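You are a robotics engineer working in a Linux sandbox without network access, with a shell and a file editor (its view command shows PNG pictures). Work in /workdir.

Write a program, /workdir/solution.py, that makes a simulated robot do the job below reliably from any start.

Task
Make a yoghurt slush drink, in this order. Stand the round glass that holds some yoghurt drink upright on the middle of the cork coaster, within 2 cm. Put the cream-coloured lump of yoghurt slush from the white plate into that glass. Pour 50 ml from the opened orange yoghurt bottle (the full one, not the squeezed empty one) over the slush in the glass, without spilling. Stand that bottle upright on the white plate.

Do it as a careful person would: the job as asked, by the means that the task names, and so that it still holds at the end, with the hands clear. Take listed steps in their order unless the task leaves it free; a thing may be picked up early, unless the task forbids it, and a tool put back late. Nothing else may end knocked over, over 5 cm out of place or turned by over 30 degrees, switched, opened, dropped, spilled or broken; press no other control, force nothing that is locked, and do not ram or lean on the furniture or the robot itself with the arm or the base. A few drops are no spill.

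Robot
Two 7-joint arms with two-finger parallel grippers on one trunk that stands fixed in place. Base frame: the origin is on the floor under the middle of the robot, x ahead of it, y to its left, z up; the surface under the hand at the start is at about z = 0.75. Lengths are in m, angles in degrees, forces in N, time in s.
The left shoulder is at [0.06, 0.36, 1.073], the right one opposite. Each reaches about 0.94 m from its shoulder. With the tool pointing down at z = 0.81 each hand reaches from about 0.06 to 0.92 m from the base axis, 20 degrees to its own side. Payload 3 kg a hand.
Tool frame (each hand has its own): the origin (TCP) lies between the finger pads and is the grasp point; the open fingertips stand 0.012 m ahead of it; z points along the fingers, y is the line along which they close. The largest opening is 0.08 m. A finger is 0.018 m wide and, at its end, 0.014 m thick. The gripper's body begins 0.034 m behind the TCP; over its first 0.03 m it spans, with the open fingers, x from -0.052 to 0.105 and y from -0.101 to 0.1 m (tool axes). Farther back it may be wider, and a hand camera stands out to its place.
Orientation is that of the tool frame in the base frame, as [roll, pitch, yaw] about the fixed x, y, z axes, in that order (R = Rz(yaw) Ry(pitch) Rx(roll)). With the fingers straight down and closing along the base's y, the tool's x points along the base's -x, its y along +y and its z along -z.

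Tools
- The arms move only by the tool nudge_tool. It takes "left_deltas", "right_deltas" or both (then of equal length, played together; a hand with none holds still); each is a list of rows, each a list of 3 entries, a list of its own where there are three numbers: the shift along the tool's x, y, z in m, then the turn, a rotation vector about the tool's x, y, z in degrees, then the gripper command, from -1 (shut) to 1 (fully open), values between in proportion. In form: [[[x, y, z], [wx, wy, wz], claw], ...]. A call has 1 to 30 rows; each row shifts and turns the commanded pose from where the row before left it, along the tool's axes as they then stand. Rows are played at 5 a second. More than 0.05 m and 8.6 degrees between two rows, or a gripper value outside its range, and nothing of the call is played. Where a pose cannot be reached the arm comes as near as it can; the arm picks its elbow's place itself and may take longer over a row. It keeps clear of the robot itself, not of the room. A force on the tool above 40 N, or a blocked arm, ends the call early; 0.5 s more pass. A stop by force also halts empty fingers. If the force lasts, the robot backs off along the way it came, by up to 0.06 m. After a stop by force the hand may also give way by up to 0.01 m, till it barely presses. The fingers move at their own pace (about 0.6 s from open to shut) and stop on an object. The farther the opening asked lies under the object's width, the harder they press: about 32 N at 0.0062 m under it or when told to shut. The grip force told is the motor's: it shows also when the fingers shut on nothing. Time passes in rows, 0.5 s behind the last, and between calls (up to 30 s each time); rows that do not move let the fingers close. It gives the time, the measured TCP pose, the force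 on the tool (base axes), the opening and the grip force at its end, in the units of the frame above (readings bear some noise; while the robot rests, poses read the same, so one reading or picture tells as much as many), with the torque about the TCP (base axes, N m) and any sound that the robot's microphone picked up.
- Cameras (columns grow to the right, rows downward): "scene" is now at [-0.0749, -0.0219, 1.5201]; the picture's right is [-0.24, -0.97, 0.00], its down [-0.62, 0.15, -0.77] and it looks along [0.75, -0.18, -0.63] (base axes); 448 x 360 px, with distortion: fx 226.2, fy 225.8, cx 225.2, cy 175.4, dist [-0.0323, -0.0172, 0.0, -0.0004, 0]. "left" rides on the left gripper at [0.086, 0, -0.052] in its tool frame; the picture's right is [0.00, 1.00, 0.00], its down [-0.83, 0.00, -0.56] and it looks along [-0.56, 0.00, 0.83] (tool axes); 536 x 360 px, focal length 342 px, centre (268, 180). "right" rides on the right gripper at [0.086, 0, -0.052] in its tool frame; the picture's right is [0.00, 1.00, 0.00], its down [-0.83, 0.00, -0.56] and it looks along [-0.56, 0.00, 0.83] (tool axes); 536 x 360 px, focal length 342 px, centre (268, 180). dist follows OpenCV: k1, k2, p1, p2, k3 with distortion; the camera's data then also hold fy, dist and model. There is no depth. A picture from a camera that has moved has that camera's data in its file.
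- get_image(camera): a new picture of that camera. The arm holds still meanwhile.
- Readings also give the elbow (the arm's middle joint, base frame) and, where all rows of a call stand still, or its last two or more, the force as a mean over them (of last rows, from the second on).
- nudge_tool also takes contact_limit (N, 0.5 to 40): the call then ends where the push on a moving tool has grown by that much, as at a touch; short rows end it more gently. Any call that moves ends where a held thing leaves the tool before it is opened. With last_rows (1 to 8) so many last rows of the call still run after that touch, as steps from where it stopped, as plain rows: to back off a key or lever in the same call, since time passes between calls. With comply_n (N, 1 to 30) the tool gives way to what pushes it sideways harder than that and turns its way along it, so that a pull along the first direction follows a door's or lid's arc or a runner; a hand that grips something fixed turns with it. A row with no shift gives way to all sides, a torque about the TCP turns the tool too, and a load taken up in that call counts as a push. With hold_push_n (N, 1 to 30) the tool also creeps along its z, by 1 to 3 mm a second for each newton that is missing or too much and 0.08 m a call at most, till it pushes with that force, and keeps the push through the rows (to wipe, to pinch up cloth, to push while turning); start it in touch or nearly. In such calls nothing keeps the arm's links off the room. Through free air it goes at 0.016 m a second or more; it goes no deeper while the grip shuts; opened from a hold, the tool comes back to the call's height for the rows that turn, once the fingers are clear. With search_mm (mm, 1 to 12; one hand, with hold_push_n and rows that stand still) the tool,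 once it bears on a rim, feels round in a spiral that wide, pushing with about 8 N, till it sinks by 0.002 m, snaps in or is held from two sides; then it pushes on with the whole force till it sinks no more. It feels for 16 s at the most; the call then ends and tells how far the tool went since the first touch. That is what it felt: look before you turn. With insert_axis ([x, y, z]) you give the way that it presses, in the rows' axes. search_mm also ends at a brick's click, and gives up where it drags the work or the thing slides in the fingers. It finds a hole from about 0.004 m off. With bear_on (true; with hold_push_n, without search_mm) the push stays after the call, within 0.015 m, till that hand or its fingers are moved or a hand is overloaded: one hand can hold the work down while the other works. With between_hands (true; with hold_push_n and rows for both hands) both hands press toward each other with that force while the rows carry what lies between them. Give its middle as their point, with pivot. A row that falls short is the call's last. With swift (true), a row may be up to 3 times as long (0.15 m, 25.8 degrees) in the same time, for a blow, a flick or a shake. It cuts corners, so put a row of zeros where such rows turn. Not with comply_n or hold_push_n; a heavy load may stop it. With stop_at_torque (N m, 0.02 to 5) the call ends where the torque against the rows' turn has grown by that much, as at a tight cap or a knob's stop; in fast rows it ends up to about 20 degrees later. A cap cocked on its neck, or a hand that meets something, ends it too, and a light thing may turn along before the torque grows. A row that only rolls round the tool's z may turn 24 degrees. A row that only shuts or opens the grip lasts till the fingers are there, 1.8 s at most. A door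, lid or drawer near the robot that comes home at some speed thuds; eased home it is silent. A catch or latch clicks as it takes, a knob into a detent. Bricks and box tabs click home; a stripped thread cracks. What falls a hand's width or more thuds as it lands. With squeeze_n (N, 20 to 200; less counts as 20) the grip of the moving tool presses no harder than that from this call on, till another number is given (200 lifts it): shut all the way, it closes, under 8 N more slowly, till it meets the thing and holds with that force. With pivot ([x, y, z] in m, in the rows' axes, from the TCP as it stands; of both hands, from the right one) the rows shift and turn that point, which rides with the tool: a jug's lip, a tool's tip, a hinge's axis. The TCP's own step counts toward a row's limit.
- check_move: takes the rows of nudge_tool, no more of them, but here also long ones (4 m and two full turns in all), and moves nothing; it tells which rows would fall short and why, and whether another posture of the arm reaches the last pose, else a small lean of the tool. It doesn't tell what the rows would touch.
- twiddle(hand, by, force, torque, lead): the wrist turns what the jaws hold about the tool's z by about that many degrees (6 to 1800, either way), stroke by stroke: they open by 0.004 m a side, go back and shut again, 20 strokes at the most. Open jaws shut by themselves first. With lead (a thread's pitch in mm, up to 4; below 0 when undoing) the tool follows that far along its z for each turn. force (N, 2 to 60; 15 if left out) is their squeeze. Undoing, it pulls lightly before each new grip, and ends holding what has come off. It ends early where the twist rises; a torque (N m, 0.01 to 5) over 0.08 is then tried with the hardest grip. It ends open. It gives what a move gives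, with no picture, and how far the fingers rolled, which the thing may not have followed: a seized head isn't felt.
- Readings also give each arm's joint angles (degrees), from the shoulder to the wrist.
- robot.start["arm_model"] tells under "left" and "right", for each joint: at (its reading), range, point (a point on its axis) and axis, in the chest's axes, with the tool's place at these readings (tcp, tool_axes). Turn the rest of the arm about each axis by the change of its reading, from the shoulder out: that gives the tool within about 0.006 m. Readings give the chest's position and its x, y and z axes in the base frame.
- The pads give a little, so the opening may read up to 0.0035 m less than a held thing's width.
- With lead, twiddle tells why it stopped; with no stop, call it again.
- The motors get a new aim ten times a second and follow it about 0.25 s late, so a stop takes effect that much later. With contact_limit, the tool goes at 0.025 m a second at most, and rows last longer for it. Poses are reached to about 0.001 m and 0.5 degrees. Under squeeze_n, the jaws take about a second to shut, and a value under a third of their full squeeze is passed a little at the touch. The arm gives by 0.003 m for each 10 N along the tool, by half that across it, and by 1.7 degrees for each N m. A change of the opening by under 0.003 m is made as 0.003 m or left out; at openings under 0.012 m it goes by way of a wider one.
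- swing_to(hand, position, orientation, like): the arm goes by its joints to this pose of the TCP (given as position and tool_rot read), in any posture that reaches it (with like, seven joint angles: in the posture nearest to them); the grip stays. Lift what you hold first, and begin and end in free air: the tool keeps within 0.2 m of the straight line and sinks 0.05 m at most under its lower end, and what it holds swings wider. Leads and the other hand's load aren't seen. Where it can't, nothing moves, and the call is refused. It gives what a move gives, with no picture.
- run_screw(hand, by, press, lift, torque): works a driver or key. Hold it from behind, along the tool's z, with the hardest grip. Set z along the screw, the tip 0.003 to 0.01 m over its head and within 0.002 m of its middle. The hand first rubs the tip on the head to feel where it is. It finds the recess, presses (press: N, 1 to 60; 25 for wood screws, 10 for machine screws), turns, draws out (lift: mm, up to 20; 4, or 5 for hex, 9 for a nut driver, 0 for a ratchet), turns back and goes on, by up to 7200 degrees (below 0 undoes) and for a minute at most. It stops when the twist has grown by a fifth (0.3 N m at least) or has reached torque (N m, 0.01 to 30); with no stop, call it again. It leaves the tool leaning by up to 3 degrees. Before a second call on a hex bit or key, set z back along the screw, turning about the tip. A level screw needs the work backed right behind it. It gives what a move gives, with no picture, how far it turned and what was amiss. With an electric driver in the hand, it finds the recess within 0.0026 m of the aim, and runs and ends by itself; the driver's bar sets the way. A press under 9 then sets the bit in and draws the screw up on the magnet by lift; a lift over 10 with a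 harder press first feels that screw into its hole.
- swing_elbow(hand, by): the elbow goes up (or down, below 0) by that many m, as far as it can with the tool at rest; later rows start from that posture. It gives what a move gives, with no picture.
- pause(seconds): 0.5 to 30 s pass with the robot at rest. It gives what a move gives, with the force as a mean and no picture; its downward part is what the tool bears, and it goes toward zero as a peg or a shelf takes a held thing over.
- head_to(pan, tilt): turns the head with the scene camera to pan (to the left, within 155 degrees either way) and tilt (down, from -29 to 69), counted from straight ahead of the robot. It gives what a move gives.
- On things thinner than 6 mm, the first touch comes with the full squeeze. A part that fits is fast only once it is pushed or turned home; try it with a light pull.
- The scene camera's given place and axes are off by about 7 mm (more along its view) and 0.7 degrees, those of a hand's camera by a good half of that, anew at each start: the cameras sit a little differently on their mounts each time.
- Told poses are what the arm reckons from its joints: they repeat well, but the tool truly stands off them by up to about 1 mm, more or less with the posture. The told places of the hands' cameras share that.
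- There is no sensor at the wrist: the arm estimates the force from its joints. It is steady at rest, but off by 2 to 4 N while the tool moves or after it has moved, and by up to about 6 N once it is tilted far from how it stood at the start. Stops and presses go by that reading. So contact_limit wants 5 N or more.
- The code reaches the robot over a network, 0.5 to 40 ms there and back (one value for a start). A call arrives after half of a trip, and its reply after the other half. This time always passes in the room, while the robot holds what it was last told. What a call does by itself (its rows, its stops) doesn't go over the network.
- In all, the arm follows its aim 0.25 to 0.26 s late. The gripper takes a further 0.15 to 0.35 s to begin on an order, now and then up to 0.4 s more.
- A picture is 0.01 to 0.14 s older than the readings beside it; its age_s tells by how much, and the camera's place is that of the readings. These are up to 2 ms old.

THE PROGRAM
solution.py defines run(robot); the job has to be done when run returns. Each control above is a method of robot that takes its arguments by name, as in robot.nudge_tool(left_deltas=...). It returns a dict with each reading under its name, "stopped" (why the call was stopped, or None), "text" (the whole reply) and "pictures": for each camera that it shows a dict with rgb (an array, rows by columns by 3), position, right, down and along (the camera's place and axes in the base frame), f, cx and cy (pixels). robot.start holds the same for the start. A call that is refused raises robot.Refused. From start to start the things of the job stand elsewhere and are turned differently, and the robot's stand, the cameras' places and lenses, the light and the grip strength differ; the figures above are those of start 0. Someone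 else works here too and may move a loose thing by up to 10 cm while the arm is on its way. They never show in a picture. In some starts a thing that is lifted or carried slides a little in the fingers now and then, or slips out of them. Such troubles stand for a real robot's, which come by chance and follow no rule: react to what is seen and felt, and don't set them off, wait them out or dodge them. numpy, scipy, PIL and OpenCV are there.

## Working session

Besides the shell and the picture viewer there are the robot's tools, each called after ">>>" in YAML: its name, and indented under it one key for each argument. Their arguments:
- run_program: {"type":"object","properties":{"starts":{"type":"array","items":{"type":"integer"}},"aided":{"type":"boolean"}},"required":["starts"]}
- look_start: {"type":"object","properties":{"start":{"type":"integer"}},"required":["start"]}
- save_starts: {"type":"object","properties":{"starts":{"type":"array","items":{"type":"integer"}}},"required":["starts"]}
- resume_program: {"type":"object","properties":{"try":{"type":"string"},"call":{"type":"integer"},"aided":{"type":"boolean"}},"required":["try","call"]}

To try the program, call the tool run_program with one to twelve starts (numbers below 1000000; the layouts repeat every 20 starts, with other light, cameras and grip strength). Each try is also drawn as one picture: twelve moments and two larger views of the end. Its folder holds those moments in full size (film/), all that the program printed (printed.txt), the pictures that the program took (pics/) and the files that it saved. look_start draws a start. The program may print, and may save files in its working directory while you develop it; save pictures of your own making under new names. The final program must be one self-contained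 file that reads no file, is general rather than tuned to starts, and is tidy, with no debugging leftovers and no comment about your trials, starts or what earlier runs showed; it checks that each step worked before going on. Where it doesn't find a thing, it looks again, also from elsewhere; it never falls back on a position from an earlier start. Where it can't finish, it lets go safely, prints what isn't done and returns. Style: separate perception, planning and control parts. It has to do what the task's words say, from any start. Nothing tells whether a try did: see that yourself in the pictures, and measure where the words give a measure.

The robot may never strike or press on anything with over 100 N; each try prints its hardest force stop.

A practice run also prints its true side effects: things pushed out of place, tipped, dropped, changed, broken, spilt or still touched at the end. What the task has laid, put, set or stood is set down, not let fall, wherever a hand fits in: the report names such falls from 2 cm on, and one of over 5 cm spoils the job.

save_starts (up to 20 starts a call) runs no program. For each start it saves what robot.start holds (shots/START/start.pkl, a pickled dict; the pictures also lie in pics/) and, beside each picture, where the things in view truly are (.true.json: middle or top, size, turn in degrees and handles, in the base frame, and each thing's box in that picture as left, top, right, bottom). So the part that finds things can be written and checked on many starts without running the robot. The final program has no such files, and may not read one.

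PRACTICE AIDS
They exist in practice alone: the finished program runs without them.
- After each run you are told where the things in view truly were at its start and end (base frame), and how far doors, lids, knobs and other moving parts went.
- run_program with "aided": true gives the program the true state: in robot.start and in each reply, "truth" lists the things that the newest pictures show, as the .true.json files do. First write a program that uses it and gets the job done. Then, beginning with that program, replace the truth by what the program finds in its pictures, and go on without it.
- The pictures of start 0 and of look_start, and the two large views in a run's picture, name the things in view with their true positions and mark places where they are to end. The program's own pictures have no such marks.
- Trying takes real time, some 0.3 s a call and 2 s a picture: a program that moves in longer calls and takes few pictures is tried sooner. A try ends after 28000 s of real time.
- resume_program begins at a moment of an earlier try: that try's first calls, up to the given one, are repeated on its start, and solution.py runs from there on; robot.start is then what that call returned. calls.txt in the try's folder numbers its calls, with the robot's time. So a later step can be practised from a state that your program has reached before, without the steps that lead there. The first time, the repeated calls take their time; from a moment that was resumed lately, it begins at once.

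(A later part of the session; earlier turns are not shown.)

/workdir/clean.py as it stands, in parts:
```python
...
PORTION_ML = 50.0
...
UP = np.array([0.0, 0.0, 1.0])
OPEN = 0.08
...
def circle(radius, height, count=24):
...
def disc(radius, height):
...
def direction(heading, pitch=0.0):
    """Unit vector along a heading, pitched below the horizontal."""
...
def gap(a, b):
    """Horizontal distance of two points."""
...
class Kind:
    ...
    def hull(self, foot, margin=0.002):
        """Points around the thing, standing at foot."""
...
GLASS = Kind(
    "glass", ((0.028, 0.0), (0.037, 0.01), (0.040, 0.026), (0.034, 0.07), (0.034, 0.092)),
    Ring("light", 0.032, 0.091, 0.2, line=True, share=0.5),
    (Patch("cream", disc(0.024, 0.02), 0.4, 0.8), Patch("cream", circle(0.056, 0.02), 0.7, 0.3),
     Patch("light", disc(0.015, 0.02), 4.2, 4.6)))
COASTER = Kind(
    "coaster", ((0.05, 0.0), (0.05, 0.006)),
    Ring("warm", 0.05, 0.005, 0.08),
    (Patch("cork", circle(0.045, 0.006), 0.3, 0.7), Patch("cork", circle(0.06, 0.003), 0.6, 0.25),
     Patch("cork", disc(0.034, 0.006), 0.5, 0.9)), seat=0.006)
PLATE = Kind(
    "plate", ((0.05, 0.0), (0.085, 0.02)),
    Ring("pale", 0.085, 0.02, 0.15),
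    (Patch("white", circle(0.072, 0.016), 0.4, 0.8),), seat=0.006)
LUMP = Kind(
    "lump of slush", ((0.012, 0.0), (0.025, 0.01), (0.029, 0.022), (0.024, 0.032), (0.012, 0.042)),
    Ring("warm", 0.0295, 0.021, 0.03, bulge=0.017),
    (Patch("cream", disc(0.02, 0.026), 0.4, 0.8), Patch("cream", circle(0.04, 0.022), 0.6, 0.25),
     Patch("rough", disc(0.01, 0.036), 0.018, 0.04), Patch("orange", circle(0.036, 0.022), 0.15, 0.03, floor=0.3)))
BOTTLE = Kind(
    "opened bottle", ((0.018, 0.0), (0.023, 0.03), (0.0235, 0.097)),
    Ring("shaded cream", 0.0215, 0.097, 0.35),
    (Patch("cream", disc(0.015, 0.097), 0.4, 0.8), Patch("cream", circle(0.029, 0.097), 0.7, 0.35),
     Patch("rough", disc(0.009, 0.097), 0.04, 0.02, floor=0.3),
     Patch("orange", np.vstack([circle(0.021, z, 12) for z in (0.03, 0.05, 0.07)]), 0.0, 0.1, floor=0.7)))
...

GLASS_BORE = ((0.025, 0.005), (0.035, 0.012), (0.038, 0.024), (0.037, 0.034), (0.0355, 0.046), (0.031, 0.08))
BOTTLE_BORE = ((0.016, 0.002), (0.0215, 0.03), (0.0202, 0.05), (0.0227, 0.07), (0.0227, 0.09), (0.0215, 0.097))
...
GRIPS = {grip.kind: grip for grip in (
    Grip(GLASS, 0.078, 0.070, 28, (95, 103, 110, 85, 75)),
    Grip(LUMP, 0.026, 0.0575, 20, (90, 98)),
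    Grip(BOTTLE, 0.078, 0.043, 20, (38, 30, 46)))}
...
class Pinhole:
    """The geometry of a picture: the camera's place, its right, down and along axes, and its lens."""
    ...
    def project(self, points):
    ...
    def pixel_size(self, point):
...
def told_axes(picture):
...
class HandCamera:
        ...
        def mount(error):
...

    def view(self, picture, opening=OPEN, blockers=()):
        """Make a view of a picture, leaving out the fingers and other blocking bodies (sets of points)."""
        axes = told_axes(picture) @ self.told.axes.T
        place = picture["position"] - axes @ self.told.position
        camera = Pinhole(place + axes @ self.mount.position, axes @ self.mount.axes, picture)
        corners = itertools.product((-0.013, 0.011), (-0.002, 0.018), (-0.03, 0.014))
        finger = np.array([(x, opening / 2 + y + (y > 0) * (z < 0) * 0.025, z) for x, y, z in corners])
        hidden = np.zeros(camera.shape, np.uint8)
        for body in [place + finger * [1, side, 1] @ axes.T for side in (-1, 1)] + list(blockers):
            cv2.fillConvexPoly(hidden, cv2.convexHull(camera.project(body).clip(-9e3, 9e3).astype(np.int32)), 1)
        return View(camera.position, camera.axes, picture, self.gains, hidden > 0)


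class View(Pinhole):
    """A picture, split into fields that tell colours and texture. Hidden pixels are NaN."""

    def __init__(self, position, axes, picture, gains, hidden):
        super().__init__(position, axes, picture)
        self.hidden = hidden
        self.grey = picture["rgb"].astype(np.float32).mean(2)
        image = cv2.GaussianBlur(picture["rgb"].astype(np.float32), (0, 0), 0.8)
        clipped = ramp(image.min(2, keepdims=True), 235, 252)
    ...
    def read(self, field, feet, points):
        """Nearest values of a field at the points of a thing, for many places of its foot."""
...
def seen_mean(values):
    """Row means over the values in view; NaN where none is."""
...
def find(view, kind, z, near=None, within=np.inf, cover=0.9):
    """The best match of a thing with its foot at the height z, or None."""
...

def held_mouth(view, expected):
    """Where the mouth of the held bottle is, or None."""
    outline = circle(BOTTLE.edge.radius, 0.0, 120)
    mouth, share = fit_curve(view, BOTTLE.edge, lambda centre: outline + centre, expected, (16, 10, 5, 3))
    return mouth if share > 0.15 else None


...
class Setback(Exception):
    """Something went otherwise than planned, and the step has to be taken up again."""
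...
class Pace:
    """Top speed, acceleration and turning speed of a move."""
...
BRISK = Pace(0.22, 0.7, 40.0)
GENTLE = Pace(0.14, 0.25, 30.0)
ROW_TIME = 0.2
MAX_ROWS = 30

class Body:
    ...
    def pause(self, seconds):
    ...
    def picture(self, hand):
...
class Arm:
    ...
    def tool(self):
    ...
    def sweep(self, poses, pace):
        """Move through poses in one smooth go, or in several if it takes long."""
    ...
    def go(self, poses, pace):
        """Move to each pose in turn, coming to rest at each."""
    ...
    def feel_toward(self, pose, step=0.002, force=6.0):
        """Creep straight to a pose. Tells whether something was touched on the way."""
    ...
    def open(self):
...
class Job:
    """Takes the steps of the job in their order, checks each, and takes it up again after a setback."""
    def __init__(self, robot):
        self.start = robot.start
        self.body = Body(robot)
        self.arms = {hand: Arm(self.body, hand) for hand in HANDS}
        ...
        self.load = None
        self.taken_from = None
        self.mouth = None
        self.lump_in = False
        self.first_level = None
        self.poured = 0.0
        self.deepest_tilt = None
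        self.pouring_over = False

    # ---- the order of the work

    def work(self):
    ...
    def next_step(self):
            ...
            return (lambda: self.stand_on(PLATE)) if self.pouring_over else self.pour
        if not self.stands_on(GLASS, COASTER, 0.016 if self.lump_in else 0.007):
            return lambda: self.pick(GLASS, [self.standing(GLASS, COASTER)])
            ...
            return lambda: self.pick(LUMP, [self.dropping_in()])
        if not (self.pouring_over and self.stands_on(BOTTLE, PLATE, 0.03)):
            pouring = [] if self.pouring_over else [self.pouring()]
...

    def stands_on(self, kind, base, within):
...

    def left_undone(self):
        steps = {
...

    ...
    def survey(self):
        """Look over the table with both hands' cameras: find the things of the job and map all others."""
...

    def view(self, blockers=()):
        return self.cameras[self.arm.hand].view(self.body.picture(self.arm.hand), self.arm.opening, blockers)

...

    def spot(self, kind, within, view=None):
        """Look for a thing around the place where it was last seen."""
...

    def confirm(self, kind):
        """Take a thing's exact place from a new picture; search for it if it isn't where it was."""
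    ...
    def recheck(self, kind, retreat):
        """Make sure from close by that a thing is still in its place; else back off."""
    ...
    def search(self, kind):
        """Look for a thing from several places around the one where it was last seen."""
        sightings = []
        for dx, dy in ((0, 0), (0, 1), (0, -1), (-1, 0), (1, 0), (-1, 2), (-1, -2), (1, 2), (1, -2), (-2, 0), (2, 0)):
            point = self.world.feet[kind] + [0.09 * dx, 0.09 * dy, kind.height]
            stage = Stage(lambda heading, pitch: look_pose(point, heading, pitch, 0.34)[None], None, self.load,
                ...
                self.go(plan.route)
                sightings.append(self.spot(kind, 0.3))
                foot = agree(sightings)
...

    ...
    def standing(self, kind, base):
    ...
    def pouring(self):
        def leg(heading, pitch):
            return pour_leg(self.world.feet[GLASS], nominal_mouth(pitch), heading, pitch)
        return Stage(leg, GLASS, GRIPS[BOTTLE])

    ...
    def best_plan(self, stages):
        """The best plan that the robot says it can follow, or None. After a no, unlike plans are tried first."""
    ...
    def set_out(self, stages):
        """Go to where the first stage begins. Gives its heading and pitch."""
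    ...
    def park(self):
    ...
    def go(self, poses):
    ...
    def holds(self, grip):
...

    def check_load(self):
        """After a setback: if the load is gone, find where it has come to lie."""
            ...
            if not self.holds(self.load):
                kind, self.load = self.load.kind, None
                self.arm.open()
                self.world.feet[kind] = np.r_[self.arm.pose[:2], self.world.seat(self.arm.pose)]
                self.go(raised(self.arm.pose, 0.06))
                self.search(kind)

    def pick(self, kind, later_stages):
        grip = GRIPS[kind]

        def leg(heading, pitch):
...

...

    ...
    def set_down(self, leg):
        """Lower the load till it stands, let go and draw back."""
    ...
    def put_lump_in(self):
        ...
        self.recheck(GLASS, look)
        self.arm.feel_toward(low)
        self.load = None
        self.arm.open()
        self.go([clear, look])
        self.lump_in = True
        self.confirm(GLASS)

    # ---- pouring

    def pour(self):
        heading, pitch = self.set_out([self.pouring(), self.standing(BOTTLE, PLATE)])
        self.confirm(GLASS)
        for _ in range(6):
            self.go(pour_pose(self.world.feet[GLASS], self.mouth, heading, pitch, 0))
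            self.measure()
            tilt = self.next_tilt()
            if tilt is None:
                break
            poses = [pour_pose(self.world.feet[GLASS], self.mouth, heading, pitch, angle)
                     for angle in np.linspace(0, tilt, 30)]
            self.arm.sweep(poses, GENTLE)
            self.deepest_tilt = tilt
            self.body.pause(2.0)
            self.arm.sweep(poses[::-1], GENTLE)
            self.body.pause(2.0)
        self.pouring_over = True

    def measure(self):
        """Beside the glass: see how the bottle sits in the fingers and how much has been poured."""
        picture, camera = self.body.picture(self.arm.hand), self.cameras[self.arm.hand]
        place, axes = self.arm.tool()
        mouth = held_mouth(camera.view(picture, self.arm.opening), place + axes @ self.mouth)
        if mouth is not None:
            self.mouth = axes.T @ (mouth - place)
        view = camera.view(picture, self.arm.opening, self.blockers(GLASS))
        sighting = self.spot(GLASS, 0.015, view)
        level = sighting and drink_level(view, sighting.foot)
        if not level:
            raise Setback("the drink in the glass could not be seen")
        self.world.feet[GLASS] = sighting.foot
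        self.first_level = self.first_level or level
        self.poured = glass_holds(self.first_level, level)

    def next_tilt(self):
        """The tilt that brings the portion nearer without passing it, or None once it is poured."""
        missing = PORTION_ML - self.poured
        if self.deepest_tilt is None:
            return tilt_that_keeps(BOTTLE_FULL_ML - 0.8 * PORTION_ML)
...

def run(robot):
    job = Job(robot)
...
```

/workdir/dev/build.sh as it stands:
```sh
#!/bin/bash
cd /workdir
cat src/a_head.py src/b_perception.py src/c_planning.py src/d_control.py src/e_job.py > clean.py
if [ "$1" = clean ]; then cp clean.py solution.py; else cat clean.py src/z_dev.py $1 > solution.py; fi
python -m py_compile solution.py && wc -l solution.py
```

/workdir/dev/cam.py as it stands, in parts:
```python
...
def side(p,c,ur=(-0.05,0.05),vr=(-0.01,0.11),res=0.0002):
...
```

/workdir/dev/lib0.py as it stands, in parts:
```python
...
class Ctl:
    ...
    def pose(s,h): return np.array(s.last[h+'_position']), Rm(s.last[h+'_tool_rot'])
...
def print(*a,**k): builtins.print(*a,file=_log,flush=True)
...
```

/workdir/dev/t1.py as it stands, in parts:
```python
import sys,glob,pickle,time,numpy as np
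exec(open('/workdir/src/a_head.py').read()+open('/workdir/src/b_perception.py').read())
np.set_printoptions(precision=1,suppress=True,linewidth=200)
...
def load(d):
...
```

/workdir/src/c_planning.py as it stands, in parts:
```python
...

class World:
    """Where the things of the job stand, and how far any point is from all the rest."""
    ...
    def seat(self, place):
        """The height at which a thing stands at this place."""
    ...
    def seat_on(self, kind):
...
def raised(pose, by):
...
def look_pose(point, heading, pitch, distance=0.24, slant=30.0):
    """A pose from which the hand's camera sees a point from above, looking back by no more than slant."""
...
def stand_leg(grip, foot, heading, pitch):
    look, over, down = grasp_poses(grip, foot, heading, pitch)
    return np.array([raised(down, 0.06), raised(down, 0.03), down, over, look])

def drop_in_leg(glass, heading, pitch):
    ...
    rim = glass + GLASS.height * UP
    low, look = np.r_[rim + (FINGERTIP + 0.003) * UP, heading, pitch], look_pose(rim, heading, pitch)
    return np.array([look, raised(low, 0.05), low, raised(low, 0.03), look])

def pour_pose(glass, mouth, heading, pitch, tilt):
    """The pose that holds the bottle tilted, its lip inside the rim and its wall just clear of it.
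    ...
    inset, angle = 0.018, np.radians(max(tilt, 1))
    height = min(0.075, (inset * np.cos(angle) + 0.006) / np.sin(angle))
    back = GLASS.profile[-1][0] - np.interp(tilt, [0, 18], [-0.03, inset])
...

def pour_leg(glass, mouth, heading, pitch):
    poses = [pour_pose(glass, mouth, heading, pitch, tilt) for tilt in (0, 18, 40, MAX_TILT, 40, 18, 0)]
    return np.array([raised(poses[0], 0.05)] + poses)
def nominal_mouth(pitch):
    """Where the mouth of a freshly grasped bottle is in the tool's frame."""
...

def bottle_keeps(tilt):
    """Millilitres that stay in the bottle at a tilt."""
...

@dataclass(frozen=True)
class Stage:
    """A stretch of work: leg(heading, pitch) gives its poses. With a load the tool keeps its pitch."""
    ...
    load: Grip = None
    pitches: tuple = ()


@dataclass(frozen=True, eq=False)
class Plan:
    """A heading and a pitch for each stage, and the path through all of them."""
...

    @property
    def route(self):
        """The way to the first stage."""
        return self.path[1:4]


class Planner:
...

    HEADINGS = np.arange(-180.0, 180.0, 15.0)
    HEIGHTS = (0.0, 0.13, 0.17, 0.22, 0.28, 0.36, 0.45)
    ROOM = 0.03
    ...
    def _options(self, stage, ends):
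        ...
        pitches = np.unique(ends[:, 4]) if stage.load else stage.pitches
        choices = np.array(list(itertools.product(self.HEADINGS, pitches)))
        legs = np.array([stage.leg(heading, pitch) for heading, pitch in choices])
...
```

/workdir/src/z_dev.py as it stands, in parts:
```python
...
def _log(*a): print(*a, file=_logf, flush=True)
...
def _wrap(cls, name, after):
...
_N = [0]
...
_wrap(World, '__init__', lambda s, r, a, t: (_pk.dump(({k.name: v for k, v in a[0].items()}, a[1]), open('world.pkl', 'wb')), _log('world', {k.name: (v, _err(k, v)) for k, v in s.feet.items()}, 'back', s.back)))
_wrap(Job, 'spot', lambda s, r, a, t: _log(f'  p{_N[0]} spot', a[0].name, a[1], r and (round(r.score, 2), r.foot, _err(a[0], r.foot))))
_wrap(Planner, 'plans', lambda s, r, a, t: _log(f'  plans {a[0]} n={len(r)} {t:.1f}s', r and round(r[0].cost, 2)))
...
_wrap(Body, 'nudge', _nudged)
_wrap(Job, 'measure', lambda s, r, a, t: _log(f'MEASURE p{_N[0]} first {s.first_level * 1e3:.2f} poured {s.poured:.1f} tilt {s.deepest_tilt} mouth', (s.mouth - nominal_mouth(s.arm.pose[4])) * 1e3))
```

View /workdir/pics/a.png

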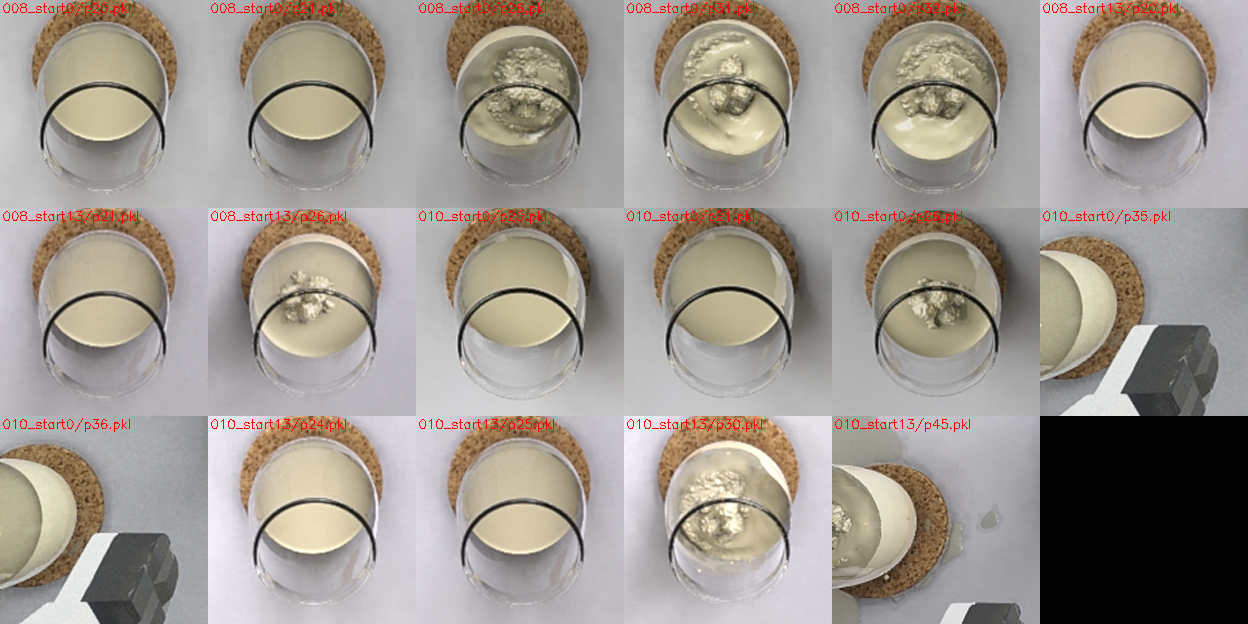

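```bash
cd /workdir && python - <<'E'
import re
def sub(path, old, new):
    s=open(path).read(); assert s.count(old)==1,(path,old[:60],s.count(old)); open(path,'w').write(s.replace(old,new))
def cut(path, first, last, new=''):
    s=open(path).read(); i=s.index(first); j=s.index(last,i) if last else len(s); open(path,'w').write(s[:i]+new+s[j:])
A,B,C,D,J=['src/'+n+'.py' for n in 'a_head b_perception c_planning d_control e_job'.split()]

cut(A,'GLASS_BORE = ','@dataclass(frozen=True, eq=False)\nclass Grip','''BOTTLE_LIP = 0.0217
BOTTLE_BORE = ((0.0155, 0.002), (0.016, 0.012), (0.0185, 0.027), (0.0204, 0.034), (0.0204, BOTTLE.height))


def bore_at(depth):
    """The bottle's inner radius at a depth under its lip."""
    radii, heights = np.array(BOTTLE_BORE).T
    return np.interp(BOTTLE.height - depth, heights, radii)


''')

cut(B,'def held_mouth',None,'''def shows_slush(view, glass):
    """Whether the middle of the drink in a glass is rough, as with the lump in it."""
    roughness = view.read("rough", glass[None], np.vstack([disc(radius, 0.038) for radius in (0.007, 0.011, 0.014)]))
    return np.mean(roughness > 0.025) > 0.6


def places_around(point):
    offsets = np.arange(-0.007, 0.0071, 0.0005)
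    return point + np.array(list(itertools.product(offsets, offsets, [0.0])))


def fall_across(view, field, centres, arc):
    """How much a field falls outward across a level arc, for many places of its centre."""
    step = 2 * view.pixel_size(centres[0]) * arc / np.linalg.norm(arc, axis=1, keepdims=True)
    return view.read(field, centres, arc - step) - view.read(field, centres, arc + step)


def match_drink(view, centres, arc, contrast=0.02):
    """How well the drink ends at an arc, for many places of its centre."""
    return np.nan_to_num(seen_mean(np.tanh(fall_across(view, "warm", centres, arc) / contrast)))


def gauge_bottle(view, mouth):
    """How deep under the lip the drink stands, or None. Seen aslant, it shows from the near lip to the far wall."""
    away = np.degrees(np.arctan2(*(mouth - view.position)[1::-1]))
    mouths, depths = places_around(mouth), np.arange(0.0025, 0.035, 0.0002)
    lips = match_drink(view, mouths, -BOTTLE_LIP * direction(away + np.linspace(-65, 65, 60)), 0.04)
    levels = mouths[lips.argmax()] - depths[:, None] * UP
    shores = match_drink(view, levels, bore_at(0.0) * direction(away + np.linspace(-40, 40, 60)))
    return depths[shores.argmax()] if min(lips.max(), shores.max()) > 0.55 else None


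def look_into_bottle(view, mouth, slides, depths):
    """The place of the held bottle's mouth and the drink's depth under it, of these slides and depths, or None."""
    lip, matches = circle(BOTTLE_LIP, 0.0, 90), []
    for slide in slides:
        mouths, eye = places_around(mouth - slide * UP), view.position - mouth + slide * UP
        edge = np.hypot(fall_across(view, "warm", mouths, lip) / 0.04, fall_across(view, "light", mouths, lip) / 0.3)
        lips = np.nan_to_num(seen_mean(np.tanh(edge)))
        for depth in depths:
            shore = circle(bore_at(depth), 0.0, 90)
            in_mouth = eye + (shore - depth * UP - eye) * eye[2] / (eye[2] + depth)
            shore = shore[np.linalg.norm(in_mouth, axis=1) < BOTTLE_LIP - 0.0005]
            scores = (lips + match_drink(view, mouths - depth * UP, shore)) / 2
            matches.append((scores.max(), mouths[scores.argmax()], depth))
    score, mouth, depth = max(matches, key=lambda match: match[0])
    return (mouth, depth) if score > 0.55 else None


''')
cut(B,'    def view(self, picture, opening','class View','''    def view(self, picture, opening=OPEN, blockers=()):
        """Make a view of a picture, leaving out the fingers (unless no opening is given) and other bodies."""
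        axes = told_axes(picture) @ self.told.axes.T
        place = picture["position"] - axes @ self.told.position
        camera = Pinhole(place + axes @ self.mount.position, axes @ self.mount.axes, picture)
        bodies = list(blockers)
        if opening is not None:
            corners = itertools.product((-0.013, 0.011), (-0.002, 0.018), (-0.03, 0.014))
            finger = np.array([(x, opening / 2 + y + (y > 0) * (z < 0) * 0.025, z) for x, y, z in corners])
            bodies += [place + finger * [1, side, 1] @ axes.T for side in (-1, 1)]
        hidden = np.zeros(camera.shape, np.uint8)
        for body in bodies:
            cv2.fillConvexPoly(hidden, cv2.convexHull(camera.project(body).clip(-9e3, 9e3).astype(np.int32)), 1)
        return View(camera.position, camera.axes, picture, self.gains, hidden > 0)


''')

sub(C,'(inset * np.cos(angle) + 0.006)','(inset * np.cos(angle) + 0.002)')
sub(C,'''def pour_leg(glass, mouth, heading, pitch):
    poses = [pour_pose(glass, mouth, heading, pitch, tilt) for tilt in (0, 18, 40, MAX_TILT, 40, 18, 0)]''',
'''def pour_leg(glass, mouth, heading, pitch, tilt):
    poses = [pour_pose(glass, mouth, heading, pitch, angle) for angle in (0, 18, 40, tilt, 40, 18, 0)]''')
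cut(C,'def bottle_keeps','@dataclass(frozen=True)\nclass Stage','''def bottle_holds(depth):
    """Millilitres in the upright bottle when the drink stands at a depth under its lip."""
    depths = np.linspace(depth, BOTTLE.height - BOTTLE_BORE[0][1], 200)
    return 1e6 * np.ptp(depths) * np.pi * np.mean(bore_at(depths) ** 2)


def bottle_keeps(tilt):
    """Millilitres that stay in the bottle at a tilt."""
    depths = np.linspace(0, BOTTLE.height - BOTTLE_BORE[0][1], 200)
    radii = bore_at(depths)
    shores = np.clip((radii[0] - depths / np.tan(np.radians(tilt))) / radii, -1, 1)
    return 1e6 * np.ptp(depths) * np.mean(radii ** 2 * (np.arccos(shores) - shores * np.sqrt(1 - shores ** 2)))


def tilt_that_keeps(millilitres):
    tilts = np.arange(MAX_TILT, 0, -1)
    return float(np.interp(millilitres, [bottle_keeps(tilt) for tilt in tilts], tilts))


''')
sub(C,'''class World:''','''HEADINGS = tuple(np.arange(-180.0, 180.0, 15.0))
MAX_TILT = 80.0


class World:''')
sub(C,'''    HEADINGS = np.arange(-180.0, 180.0, 15.0)
    HEIGHTS''','''    HEIGHTS''')
sub(C,'itertools.product(self.HEADINGS, pitches)','itertools.product(stage.headings, pitches)')
sub(C,'''    pitches: tuple = ()

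''','''    pitches: tuple = ()
    headings: tuple = HEADINGS

''')
sub(D,'''GENTLE = Pace(0.14, 0.25, 30.0)
''','''GENTLE = Pace(0.14, 0.25, 30.0)
POURING = Pace(0.14, 0.25, 17.0)
''')

cut(J,'        self.mouth = None\n','    # ---- the order','''        self.lump_in = False
        self.gauge_headings = HEADINGS
        self.mouth = None
        self.drink_depth = None
        self.fill = None
        self.pouring_over = False

''')
sub(J,'''        if not (self.pouring_over and self.stands_on(BOTTLE''','''        if self.fill is None:
            return self.gauge
        if not (self.pouring_over and self.stands_on(BOTTLE''')
sub(J,'''    def left_undone(self):''','''    @property
    def poured(self):
        return self.fill - bottle_holds(self.drink_depth) if self.fill else 0.0

    def left_undone(self):''')
sub(J,'''        def leg(heading, pitch):
            return pour_leg(self.world.feet[GLASS], nominal_mouth(pitch), heading, pitch)
        return Stage(leg, GLASS, GRIPS[BOTTLE])''','''        glass, tilt = self.world.feet[GLASS], tilt_that_keeps(self.fill - 1.3 * PORTION_ML)
        return Stage(lambda heading, pitch: pour_leg(glass, nominal_mouth(pitch), heading, pitch, tilt),
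                     GLASS, GRIPS[BOTTLE])''')
cut(J,'    # ---- pouring','def run(robot)','''    # ---- pouring

    def gauge(self):
        """See how full the bottle is. Where glare hides the drink, the next look is from another side."""
        mouth = self.world.feet[BOTTLE] + BOTTLE.height * UP
        stage = Stage(lambda heading, pitch: look_pose(mouth, heading, pitch, 0.17, 45)[None], BOTTLE, None,
                      (107, 15), self.gauge_headings)
        heading, _ = self.set_out([stage])
        self.drink_depth = gauge_bottle(self.view(), mouth)
        if self.drink_depth is None:
            self.search(BOTTLE)
            if gap(self.world.feet[BOTTLE], mouth) < 0.007:
                self.gauge_headings = [other for other in self.gauge_headings if abs((other - heading + 180) % 360 - 180) > 20]
            raise Setback("the drink in the bottle could not be seen")
        self.fill = bottle_holds(self.drink_depth)

    def pour(self):
        """Tilt the bottle just so far that the portion runs out; add to it if the level shows that it fell short."""
        heading, pitch = self.set_out([self.pouring(), self.standing(BOTTLE, PLATE)])
        self.confirm(GLASS)
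        above = self.arm.pose
        self.go(pour_pose(self.world.feet[GLASS], self.mouth, heading, pitch, 0))
        self.body.pause(1.5)
        if not self.sight_drink(np.arange(-0.004, 0.04, 0.001), [self.drink_depth]) or self.slide() > 0.009:
            self.put_back()
            raise Setback("the bottle did not sit well in the fingers")
        self.recheck(GLASS, above)
        rest = self.fill - PORTION_ML
        for _ in range(3):
            self.tip(heading, pitch, tilt_that_keeps(rest))
            self.body.pause(2.0)
            seen = self.sight_drink([0.0], np.arange(self.drink_depth, 0.085, 0.001))
            if not seen or self.poured > 0.85 * PORTION_ML:
                break
            rest -= PORTION_ML - self.poured
        self.pouring_over = True

    def tip(self, heading, pitch, tilt):
        """Tilt the bottle over the glass, let it run, and right it again whatever happens."""
        def poses(first, last):
            return [pour_pose(self.world.feet[GLASS], self.mouth, heading, pitch, angle)
                    for angle in np.linspace(first, last, 30)]

        try:
            self.arm.sweep(poses(0, 18), GENTLE)
            self.arm.sweep(poses(18, tilt), POURING)
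            self.body.pause(2.5)
        except Setback as setback:
            print(f"Breaking off the pour: {setback}.")
        self.arm.sweep(poses(self.arm.pose[4] - pitch, 0), GENTLE)
        if not self.holds(self.load):
            raise Setback("the bottle slipped out of the fingers")

    def sight_drink(self, slides, depths):
        """Look into the held bottle for its mouth and the drink's level. Tells whether they were seen."""
        view = self.cameras[self.arm.hand].view(self.body.picture(self.arm.hand), None)
        place, axes = self.arm.tool()
        seen = look_into_bottle(view, place + axes @ self.mouth, slides, depths)
        if seen:
            self.mouth, self.drink_depth = (seen[0] - place) @ axes, seen[1]
        return bool(seen)

    def slide(self):
        """How far the held bottle has slid down since it was grasped."""
        return BOTTLE.height - self.load.height - self.arm.tool()[1][2] @ self.mouth

    # ---- ending

    def put_back(self):
        """Stand the load where it was taken from or, if there is no way there, straight below."""
        grip = self.load
        plan = self.best_plan([Stage(lambda heading, pitch: stand_leg(grip, self.taken_from, heading, pitch),
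                                     grip.kind, grip)])
        if plan:
            self.go(plan.route)
        foot = self.taken_from if plan else np.r_[self.arm.pose[:2], self.world.seat(self.arm.pose)]
        self.set_down(stand_leg(grip, foot, *self.arm.pose[3:]))

    def finish(self):
        """Put back whatever is still held, and bring the hand clear."""
        if self.load:
            self.put_back()
        if self.arm:
            self.park()


''')
sub(J,'''        self.lump_in = True
        self.confirm(GLASS)
''','''        self.lump_in = True
        self.confirm(GLASS)
        if not shows_slush(self.view(), self.world.feet[GLASS]):
            print("no slush")
''')
sub('src/z_dev.py',"_wrap(Job, 'measure', lambda s, r, a, t: _log(f'MEASURE p{_N[0]} first {s.first_level * 1e3:.2f} poured {s.poured:.1f} tilt {s.deepest_tilt} mouth', (s.mouth - nominal_mouth(s.arm.pose[4])) * 1e3))",
"""_wrap(Job, 'sight_drink', lambda s, r, a, t: _log(f'MEASURE p{_N[0]} seen {r} depth {s.drink_depth * 1e3:.1f} poured {s.poured:.1f} slide {s.slide() * 1e3:.1f} mouth', (s.mouth - nominal_mouth(s.arm.pose[4])) * 1e3, f'{t:.1f}s'))
_wrap(Job, 'gauge', lambda s, r, a, t: _log(f'MEASURE p{_N[0]} gauge {s.drink_depth * 1e3:.1f} fill {s.fill:.1f} tilt {tilt_that_keeps(s.fill - 50):.1f}'))""")
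E
dev/build.sh; cat > dev/g5.py <<'E'
from dl import *
for s,ml in ((1,42),(4,42),(6,43),(9,43),(12,44),(16,0),(18,41),(27,43)):
    out=[]
    for n in (16,17,18,19):
        d,v=view(f'runs/017_start{s}/p{n}.pkl')
        g=S.gauge_bottle(v,d['feet']['opened bottle']+0.097*S.UP); out.append(g and (round(g*1e3,1), round(S.bottle_holds(g)-S.bottle_keeps(63),1)))
    print(s,ml,*[o and tuple(map(float,o)) for o in out])
for f in 'runs/008_start0/p20.pkl runs/008_start0/p26.pkl runs/008_start0/p31.pkl runs/008_start13/p20.pkl runs/008_start13/p26.pkl runs/010_start0/p20.pkl runs/010_start0/p26.pkl runs/010_start13/p24.pkl runs/010_start13/p30.pkl'.split():
    d,v=view(f); foot=np.r_[d['truth']['round glass']['centre'][:2],0.756]
    r=v.read("rough", foot[None], np.vstack([S.disc(radius, 0.038) for radius in (0.007, 0.011, 0.014)]))
    print(f,np.percentile(r,[10,25,40,50,75]),S.shows_slush(v,foot))
E
python dev/g5.py
```

```text
1393 solution.py
1 42 (6.3, 43.7) (7.7, 41.8) (7.5, 42.1) None
4 42 (6.9, 42.9) (7.7, 41.8) (7.1, 42.6) None
6 43 (6.5, 43.4) (6.9, 42.9) (7.5, 42.1) (5.9, 44.2)
9 43 (6.5, 43.4) (8.1, 41.3) (7.5, 42.1) (6.9, 42.9)
12 44 (6.5, 43.4) (6.9, 42.9) (6.7, 43.1) (5.7, 44.4)
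16 0 (7.1, 42.6) (7.3, 42.4) (6.9, 42.9) None
18 41 (7.5, 42.1) (7.9, 41.6) (6.9, 42.9) (7.1, 42.6)
27 43 (6.5, 43.4) (7.1, 42.6) (7.7, 41.8) None
runs/008_start0/p20.pkl [0.001  0.0011 0.0012 0.0014 0.0917] False
runs/008_start0/p26.pkl [0.0392 0.0583 0.068  0.082  0.1062] True
runs/008_start0/p31.pkl [0.0453 0.0511 0.0636 0.0674 0.0956] True
runs/008_start13/p20.pkl [0.0017 0.0021 0.0024 0.0037 0.0721] False
runs/008_start13/p26.pkl [0.0273 0.0384 0.0533 0.071  0.1051] True
runs/010_start0/p20.pkl [0.0013 0.0015 0.0016 0.0018 0.0904] False
runs/010_start0/p26.pkl [0.0574 0.0643 0.0734 0.0862 0.1275] True
runs/010_start13/p24.pkl [0.0012 0.0016 0.0017 0.002  0.0829] False
runs/010_start13/p30.pkl [0.0358 0.0547 0.0632 0.0698 0.1021] True
```

```bash
cd /workdir && grep -h " spot " runs/010_start*/log.txt runs/017_start*/log.txt runs/008_start*/log.txt | sed 's/np.float64//; s/array//g' | awk '{$1="";print}' | sort -s -k2,4 | cut -c1-110 | head -100
```

```text
 spot coaster 0.012 (1.0, ([0.58 , 0.002, 0.75 ]), ([-0.3, -0.4]))
 spot coaster 0.012 (1.0, ([0.557, 0.023, 0.75 ]), ([ 0.4, -0.5]))
 spot coaster 0.012 (1.0, ([0.581, 0.001, 0.75 ]), ([ 0.8, -0.7]))
 spot coaster 0.012 (1.0, ([0.581, 0.002, 0.75 ]), ([ 1., -0.]))
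 spot coaster 0.012 (1.0, ([0.557, 0.022, 0.75 ]), ([ 0. , -0.6]))
 spot coaster 0.015 (1.0, ([0.58 , 0.002, 0.75 ]), ([-0.2, -0.4]))
 spot coaster 0.015 (1.0, ([0.58 , 0.001, 0.75 ]), ([ 0.4, -0.8]))
 spot coaster 0.015 (1.0, ([0.557, 0.023, 0.75 ]), ([-0. , -0.2]))
 spot coaster 0.015 (1.0, ([0.557, 0.023, 0.75 ]), ([0.5, 0.5]))
 spot coaster 0.015 (1.0, ([0.581, 0.002, 0.75 ]), ([ 1.4, -0.1]))
 spot coaster 0.015 (1.0, ([0.582, 0.002, 0.75 ]), ([2. , 0.5]))
 spot coaster 0.015 (1.0, ([0.581, 0.003, 0.75 ]), ([0.8, 0.5]))
 spot coaster 0.015 (1.0, ([0.582, 0.003, 0.75 ]), ([1.9, 0.3]))
 spot coaster 0.015 (1.0, ([0.557, 0.023, 0.75 ]), ([ 0.2, -0.2]))
 spot coaster 0.015 (1.0, ([0.558, 0.023, 0.75 ]), ([0.8, 0.3]))
 spot glass 0.012 (0.74, ([ 0.802, -0.107, 0.75 ]), ([0.3, 1.5]))
 spot glass 0.012 (0.84, ([ 0.848, -0.159, 0.75 ]), ([-4.2, 0.3]))
 spot glass 0.012 (0.85, ([ 0.802, -0.108, 0.75 ]), ([0.2, 1.1]))
 spot glass 0.012 (0.88, ([0.583, 0.013, 0.756]), ([ 1.2, -0.3]))
 spot glass 0.012 (0.92, ([ 0.729, -0.068, 0.75 ]), ([0.9, 1.1]))
 spot glass 0.012 (1.0, ([0.578, 0.003, 0.756]), ([-0.2, 0.6]))
 spot glass 0.012 (1.0, ([0.556, 0.023, 0.756]), ([0.2, 0.7]))
 spot glass 0.012 (1.0, ([ 0.853, -0.159, 0.75 ]), ([0.5, 0.2]))
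 spot glass 0.012 (1.0, ([0.582, 0.002, 0.756]), ([1.1, 0.8]))
 spot glass 0.012 (1.0, ([0.557, 0.022, 0.756]), ([0.4, 1.2]))
 spot glass 0.015 (0.95, ([0.583, 0.002, 0.756]), ([1.9, 1. ]))
 spot glass 0.015 (0.97, ([0.556, 0.023, 0.756]), ([0.3, 0.7]))
 spot glass 0.015 (0.97, ([0.583, 0.002, 0.756]), ([2. , 0.9]))
 spot glass 0.015 (0.99, ([0.561, 0.024, 0.756]), ([-0.4, -0.1]))
 spot glass 0.015 (0.99, ([0.582, 0.001, 0.756]), ([1.6, 0.5]))
 spot glass 0.015 (1.0, ([ 0.853, -0.16 , 0.75 ]), ([ 1.1, -0.7]))
 spot glass 0.015 (1.0, ([0.579, 0.002, 0.756]), ([ 0.7, -0.2]))
 spot glass 0.015 (1.0, ([0.578, 0.002, 0.756]), ([-0.1, 0.1]))
 spot glass 0.015 (1.0, ([0.579, 0.002, 0.756]), ([ 0.9, -0. ]))
 spot glass 0.015 (1.0, ([0.578, 0.004, 0.756]), ([0.4, 2.4]))
 spot glass 0.015 (1.0, ([0.578, 0.004, 0.756]), ([0. , 2.3]))
 spot glass 0.015 (1.0, ([0.579, 0.004, 0.756]), ([0.5, 2.4]))
 spot glass 0.015 (1.0, ([0.579, 0.004, 0.756]), ([0.7, 2.4]))
 spot glass 0.015 (1.0, ([ 0.802, -0.108, 0.75 ]), ([0.3, 0.9]))
 spot glass 0.015 (1.0, ([ 0.728, -0.068, 0.75 ]), ([0.5, 1.2]))
 spot glass 0.015 (1.0, ([0.556, 0.023, 0.756]), ([0.2, 0.6]))
 spot glass 0.015 (1.0, ([0.556, 0.029, 0.756]), ([0. , 0.3]))
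 spot glass 0.015 (1.0, ([0.56 , 0.025, 0.756]), ([-1.1, -0.1]))
 spot glass 0.015 (1.0, ([0.559, 0.025, 0.756]), ([-1.6, -0. ]))
 spot glass 0.015 (1.0, ([0.56 , 0.025, 0.756]), ([-1.2, -0.2]))
 spot glass 0.015 (1.0, ([0.56 , 0.025, 0.756]), ([-0.7, -0.4]))
 spot glass 0.015 (1.0, ([0.56 , 0.024, 0.756]), ([-1.6, 0.1]))
 spot glass 0.015 (1.0, ([ 0.853, -0.159, 0.75 ]), ([1.3, 0.2]))
 spot glass 0.015 (1.0, ([0.584, 0.013, 0.756]), ([1.7, 0.4]))
 spot glass 0.015 (1.0, ([0.584, 0.013, 0.756]), ([ 2.4, -0. ]))
 spot glass 0.015 (1.0, ([ 0.802, -0.108, 0.75 ]), ([0.4, 1.2]))
 spot glass 0.015 (1.0, ([0.558, 0.022, 0.756]), ([0.6, 1.1]))
 spot glass 0.015 (1.0, ([0.557, 0.022, 0.756]), ([0.3, 1.2]))
 spot glass 0.015 (1.0, ([0.556, 0.023, 0.756]), ([-0.6, 0.8]))
 spot glass 0.3 (0.59, ([ 0.729, -0.068, 0.75 ]), ([0.9, 1.1]))
 spot glass 0.3 (1.0, ([ 0.728, -0.068, 0.75 ]), ([0.5, 1.3]))
 spot lump of slush 0.015 (1.0, ([ 0.489, -0.23 , 0.756]), ([-1. , 0.1]))
 spot lump of slush 0.012 (0.93, ([ 0.488, -0.23 , 0.756]), ([-1.6, 0.3]))
 spot lump of slush 0.015 (1.0, ([ 0.44 , -0.181, 0.756]), ([ 0.3, -0.5]))
 spot lump of slush 0.012 (0.97, ([ 0.44 , -0.181, 0.756]), ([ 0.3, -1.2]))
 spot lump of slush 0.015 (1.0, ([ 0.491, -0.231, 0.756]), ([ 0.9, -0.8]))
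 spot lump of slush 0.012 (0.97, ([ 0.49 , -0.231, 0.756]), ([-0.3, -1.4]))
 spot lump of slush 0.015 (1.0, ([ 0.44 , -0.18 , 0.756]), ([ 0.3, -0.3]))
 spot lump of slush 0.012 (0.96, ([ 0.441, -0.181, 0.756]), ([ 1.4, -1.5]))
 spot opened bottle 0.012 (0.78, ([0.753, 0.257, 0.75 ]), ([-1.1, 0.7]))
 spot opened bottle 0.012 (0.78, ([0.694, 0.4 , 0.75 ]), ([-1.2, -1.4]))
 spot opened bottle 0.012 (0.78, ([0.692, 0.399, 0.75 ]), ([-1.1, -1.8]))
 spot opened bottle 0.012 (0.78, ([0.785, 0.062, 0.75 ]), ([ 1. , -1.2]))
 spot opened bottle 0.012 (0.78, ([0.623, 0.207, 0.75 ]), ([-0.5, -0.6]))
 spot opened bottle 0.012 (0.78, ([0.673, 0.393, 0.75 ]), ([-0.9, -1.3]))
 spot opened bottle 0.012 (0.74, ([0.519, 0.135, 0.75 ]), ([-0.3, -0.4]))
 spot opened bottle 0.012 (0.78, ([0.744, 0.117, 0.75 ]), ([-0.3, -2.2]))
 spot opened bottle 0.012 (0.78, ([0.616, 0.126, 0.75 ]), ([-1. , -2.1]))
 spot opened bottle 0.012 (0.78, ([0.778, 0.166, 0.75 ]), ([-1.3, -0.1]))
 spot opened bottle 0.012 (0.78, ([0.661, 0.357, 0.75 ]), ([-0.2, 0.4]))
 spot opened bottle 0.012 (0.78, ([0.65 , 0.369, 0.75 ]), ([-0.5, 0.4]))
 spot opened bottle 0.015 (0.79, ([0.753, 0.258, 0.75 ]), ([-0.7, 1.7]))
 spot opened bottle 0.015 (0.8, ([ 0.49 , -0.231, 0.756]), ([0. , 0.2]))
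 spot opened bottle 0.015 (1.0, ([0.694, 0.399, 0.75 ]), ([-0.9, -2. ]))
 spot opened bottle 0.015 (1.0, ([0.692, 0.399, 0.75 ]), ([-0.6, -2.2]))
 spot opened bottle 0.015 (0.28, ([ 0.439, -0.181, 0.756]), ([-1.6, 0.9]))
 spot opened bottle 0.015 (0.8, ([0.785, 0.063, 0.75 ]), ([1.2, 0. ]))
 spot opened bottle 0.015 (1.0, ([0.622, 0.208, 0.75 ]), ([-1.4, 0.1]))
 spot opened bottle 0.015 (0.97, ([0.672, 0.392, 0.75 ]), ([-1.8, -1.5]))
 spot opened bottle 0.015 (1.0, ([0.518, 0.136, 0.75 ]), ([-0.6, 0.9]))
 spot opened bottle 0.015 (0.98, ([0.743, 0.116, 0.75 ]), ([-0.6, -2.9]))
 spot opened bottle 0.015 (1.0, ([0.616, 0.126, 0.75 ]), ([-1.3, -1.7]))
 spot opened bottle 0.015 (0.78, ([0.778, 0.166, 0.75 ]), ([-1.1, 0.5]))
 spot opened bottle 0.015 (0.58, ([0.661, 0.358, 0.75 ]), ([0.4, 1.3]))
 spot opened bottle 0.015 (0.73, ([0.652, 0.37 , 0.75 ]), ([0.6, 1.1]))
 spot opened bottle 0.3 (0.95, ([0.692, 0.398, 0.75 ]), ([-1.2, -3.5]))
 spot opened bottle 0.3 (0.77, ([0.692, 0.399, 0.75 ]), ([-0.9, -2.4]))
 spot opened bottle 0.3 (0.2, ([ 0.439, -0.181, 0.756]), ([-2. , 0.8]))
 spot opened bottle 0.3 (1.0, ([ 0.439, -0.181, 0.756]), ([-2.2, 1.5]))
 spot opened bottle 0.3 (0.24, ([ 0.433, -0.183, 0.756]), ([-8.1, -1.4]))
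 spot opened bottle 0.3 (0.37, ([ 0.44 , -0.181, 0.756]), ([-1.4, 1.2]))
 spot opened bottle 0.3 (0.76, ([0.652, 0.37 , 0.75 ]), ([1.3, 0.5]))
 spot opened bottle 0.3 (0.74, ([0.652, 0.37 , 0.75 ]), ([1.1, 0.7]))
 spot plate 0.012 (1.0, ([ 0.489, -0.229, 0.75 ]), ([-0.6, 0.8]))
 spot plate 0.012 (1.0, ([ 0.438, -0.179, 0.75 ]), ([-1.9, 1. ]))
```

```bash
cd /workdir && cat > dev/ed.py <<'E'
def sub(path, old, new):
    s=open(path).read(); assert s.count(old)==1,(path,old[:60],s.count(old)); open(path,'w').write(s.replace(old,new))
def cut(path, first, last, new=''):
    s=open(path).read(); i=s.index(first); j=s.index(last,i) if last else len(s); open(path,'w').write(s[:i]+new+s[j:])
A,B,C,D,J=['/workdir/src/'+n+'.py' for n in 'a_head b_perception c_planning d_control e_job'.split()]
E
python - <<'E'
import sys; sys.path.insert(0,'dev')
from ed import *
cut(B,'def shows_slush','def places_around','''def shows_slush(view, glass):
    """Whether the drink in a glass has a rough patch near its middle, as with the lump in it."""
    roughness = view.read("rough", places_around(glass), np.vstack([disc(0.009, 0.038), disc(0.006, 0.038)]))
    return np.mean(roughness > 0.018, 1).max() > 0.85


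''')
s=open(B).read()
pa='''def places_around(point):
    offsets = np.arange(-0.007, 0.0071, 0.0005)
    return point + np.array(list(itertools.product(offsets, offsets, [0.0])))


'''
s=s.replace(pa,'').replace('def shows_slush',pa+'def shows_slush'); open(B,'w').write(s)
sub(C,'look_pose(rim, heading, pitch)\n','look_pose(rim, heading, pitch, 0.19)\n')
sub(C,'np.array([raised(down, 0.06), raised(down, 0.03), down, over, look])','np.array([raised(down, 0.065), raised(down, 0.04), down, over, look])')
sub(J,'''        self.lump_in = True
        self.confirm(GLASS)
        if not shows_slush(self.view(), self.world.feet[GLASS]):
            print("no slush")
''','''
    def check_lump(self):
        """The lump has left the fingers: see whether it is in the glass, and if not, find where it lies."""
        rim = self.world.feet[GLASS] + GLASS.height * UP
        self.set_out([Stage(lambda heading, pitch: look_pose(rim, heading, pitch)[None], GLASS, None, (90, 98))])
        self.lump_in = shows_slush(self.confirm(GLASS), self.world.feet[GLASS])
        if not self.lump_in:
            self.search(LUMP, self.let_go_over)
''')
sub(J,'''        self.arm.feel_toward(low)
        self.load = None
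        self.arm.open()
''','''        self.arm.feel_toward(low)
        self.let_go()
''')
sub(J,'''        kind, self.load = self.load.kind, None
        self.world.feet[kind] = np.r_[down[:2], self.world.seat(down)]
        self.arm.open()
''','''        self.world.feet[self.load.kind] = self.below(down)
        self.let_go()
''')
cut(J,'    def check_load','    def pick(','''    def below(self, place):
        """Where a thing comes to stand under a place."""
        return np.r_[place[:2], self.world.seat(place)]

    def let_go(self):
        self.load, self.let_go_over = None, self.below(self.arm.pose)
        self.arm.open()

    def check_load(self):
        """After a setback: if the load is gone, find where it has come to stand."""
        if self.load:
            self.body.pause(1.5)
            if not self.holds(self.load):
                kind = self.load.kind
                self.let_go()
                self.go(raised(self.arm.pose, 0.06))
                if kind is not LUMP:
                    self.search(kind, self.let_go_over)

''')
sub(J,'foot = self.taken_from if plan else np.r_[self.arm.pose[:2], self.world.seat(self.arm.pose)]','foot = self.taken_from if plan else self.below(self.arm.pose)')
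cut(J,'    def spot(','        sightings = []','''    def spot(self, kind, view, within):
        """Look for a thing around the place where it was last seen."""
        last, cover = self.world.feet[kind], 0.4 if kind.seat else 0.65
        sighting = find(view, kind, last[2], last, within, cover)
        if sighting and not kind.seat and abs(self.world.seat(sighting.foot) - last[2]) > 0.001:
            sighting = find(view, kind, self.world.seat(sighting.foot), sighting.foot, 0.02, cover)
        return sighting

    def confirm(self, kind):
        """Take a thing's exact place from a new view, and give that view. Search if it isn't where it was."""
        view = self.view(kind)
        sighting = self.spot(kind, view, 0.015)
        if not (sighting and sighting.score > 0.4):
            self.search(kind, self.world.feet[kind])
            raise Setback(f"the {kind.name} was not seen where it was expected")
        self.world.feet[kind] = sighting.foot
        return view

    def recheck(self, kind, retreat):
        """Make sure from close by that a thing is still in its place; else back off."""
        sighting = self.spot(kind, self.view(kind), 0.012)
        if not (sighting and sighting.score > 0.25 and gap(sighting.foot, self.world.feet[kind]) < 0.007):
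            self.go(retreat)
            raise Setback(f"the {kind.name} was not seen in its place from close by")

    def search(self, kind, around):
        """Look for a thing from several places around the one where it should be."""
        self.world.feet[kind] = around
''')
sub(J,'point = self.world.feet[kind] + [0.09','point = around + [0.09')
sub(J,'self.spot(kind, 0.3)','self.spot(kind, self.view(kind), 0.3)')
cut(J,'    def view(self, blockers','    def spot(','''    def view(self, kind):
        """A new view of a thing, without what may hide a part of it: the load, and the things that stand on it."""
        feet = {other: foot for other, foot in self.world.feet.items() if kind.seat and other in GRIPS}
        if self.load:
            feet[self.load.kind] = self.arm.tool()[0] - (self.load.height + 0.003) * UP
        blockers = [other.hull(foot) for other, foot in feet.items()]
        return self.cameras[self.arm.hand].view(self.body.picture(self.arm.hand), self.arm.opening, blockers)

''')
sub(J,'''        self.drink_depth = gauge_bottle(self.view(), mouth)
        if self.drink_depth is None:
            self.search(BOTTLE)
            if gap(self.world.feet[BOTTLE], mouth) < 0.007:
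                self.gauge_headings = [other for other in self.gauge_headings if abs((other - heading + 180) % 360 - 180) > 20]
''','''        self.drink_depth = gauge_bottle(self.view(BOTTLE), mouth)
        if self.drink_depth is None:
            self.gauge_headings = [other for other in self.gauge_headings if direction(other) @ direction(heading) < 0.9]
            self.search(BOTTLE, self.world.feet[BOTTLE])
''')
sub(J,'''        if not self.sight_drink(np.arange(-0.004, 0.04, 0.001), [self.drink_depth]) or self.slide() > 0.009:
            self.put_back()
            raise Setback("the bottle did not sit well in the fingers")''','''        self.sight_drink(np.arange(-0.004, 0.04, 0.001), [self.drink_depth])
        if self.slide() > 0.009:
            self.put_back()
            raise Setback("the bottle has slid in the fingers")''')
sub(J,'''        if not self.stands_on(GLASS, COASTER, 0.016''','''        if not self.lump_in and LUMP not in self.world.feet:
            return self.check_lump
        if not self.stands_on(GLASS, COASTER, 0.016''')
sub(J,'''        self.taken_from = None
''','''        self.taken_from = self.let_go_over = None
''')
sub(J,'(107, 15), self.gauge_headings','(107,), self.gauge_headings')
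sub('src/z_dev.py',"a[0].name, a[1], r and","a[0].name, a[2], r and")
E
cat > dev/x_c2.py <<'E'


def run(robot):
    j = Job(robot); j.survey()
    j.world.feet[GLASS] = j.world.seat_on(COASTER); j.lump_in = True
    conf, rech = j.confirm, j.recheck
    j.confirm = lambda k: None if k is GLASS else conf(k)
    j.recheck = lambda k, r: None if k is GLASS else rech(k, r)
    for _ in range(10):
        if j.pouring_over: break
        try: j.next_step()()
        except Setback as e:
            print('setback', e); j.check_load()
    print(f'fill {j.fill:.1f} poured {j.poured:.1f} slide {j.slide()*1e3:.1f}')
    j.put_back(); s = j.spot(BOTTLE, j.view(BOTTLE), 0.015); print(s and s.score)
E
dev/build.sh dev/x_c2.py; sed -i 's/^for s,ml in.*/for s,ml in ():/' dev/g5.py; python dev/g5.py | cut -c1-30,66-
```

```text
1420 solution.py
runs/008_start0/p20.pkl [0.001e
runs/008_start0/p26.pkl [0.039
runs/008_start0/p31.pkl [0.045
runs/008_start13/p20.pkl [0.00se
runs/008_start13/p26.pkl [0.02e
runs/010_start0/p20.pkl [0.001e
runs/010_start0/p26.pkl [0.057
runs/010_start13/p24.pkl [0.00se
runs/010_start13/p30.pkl [0.03e
```

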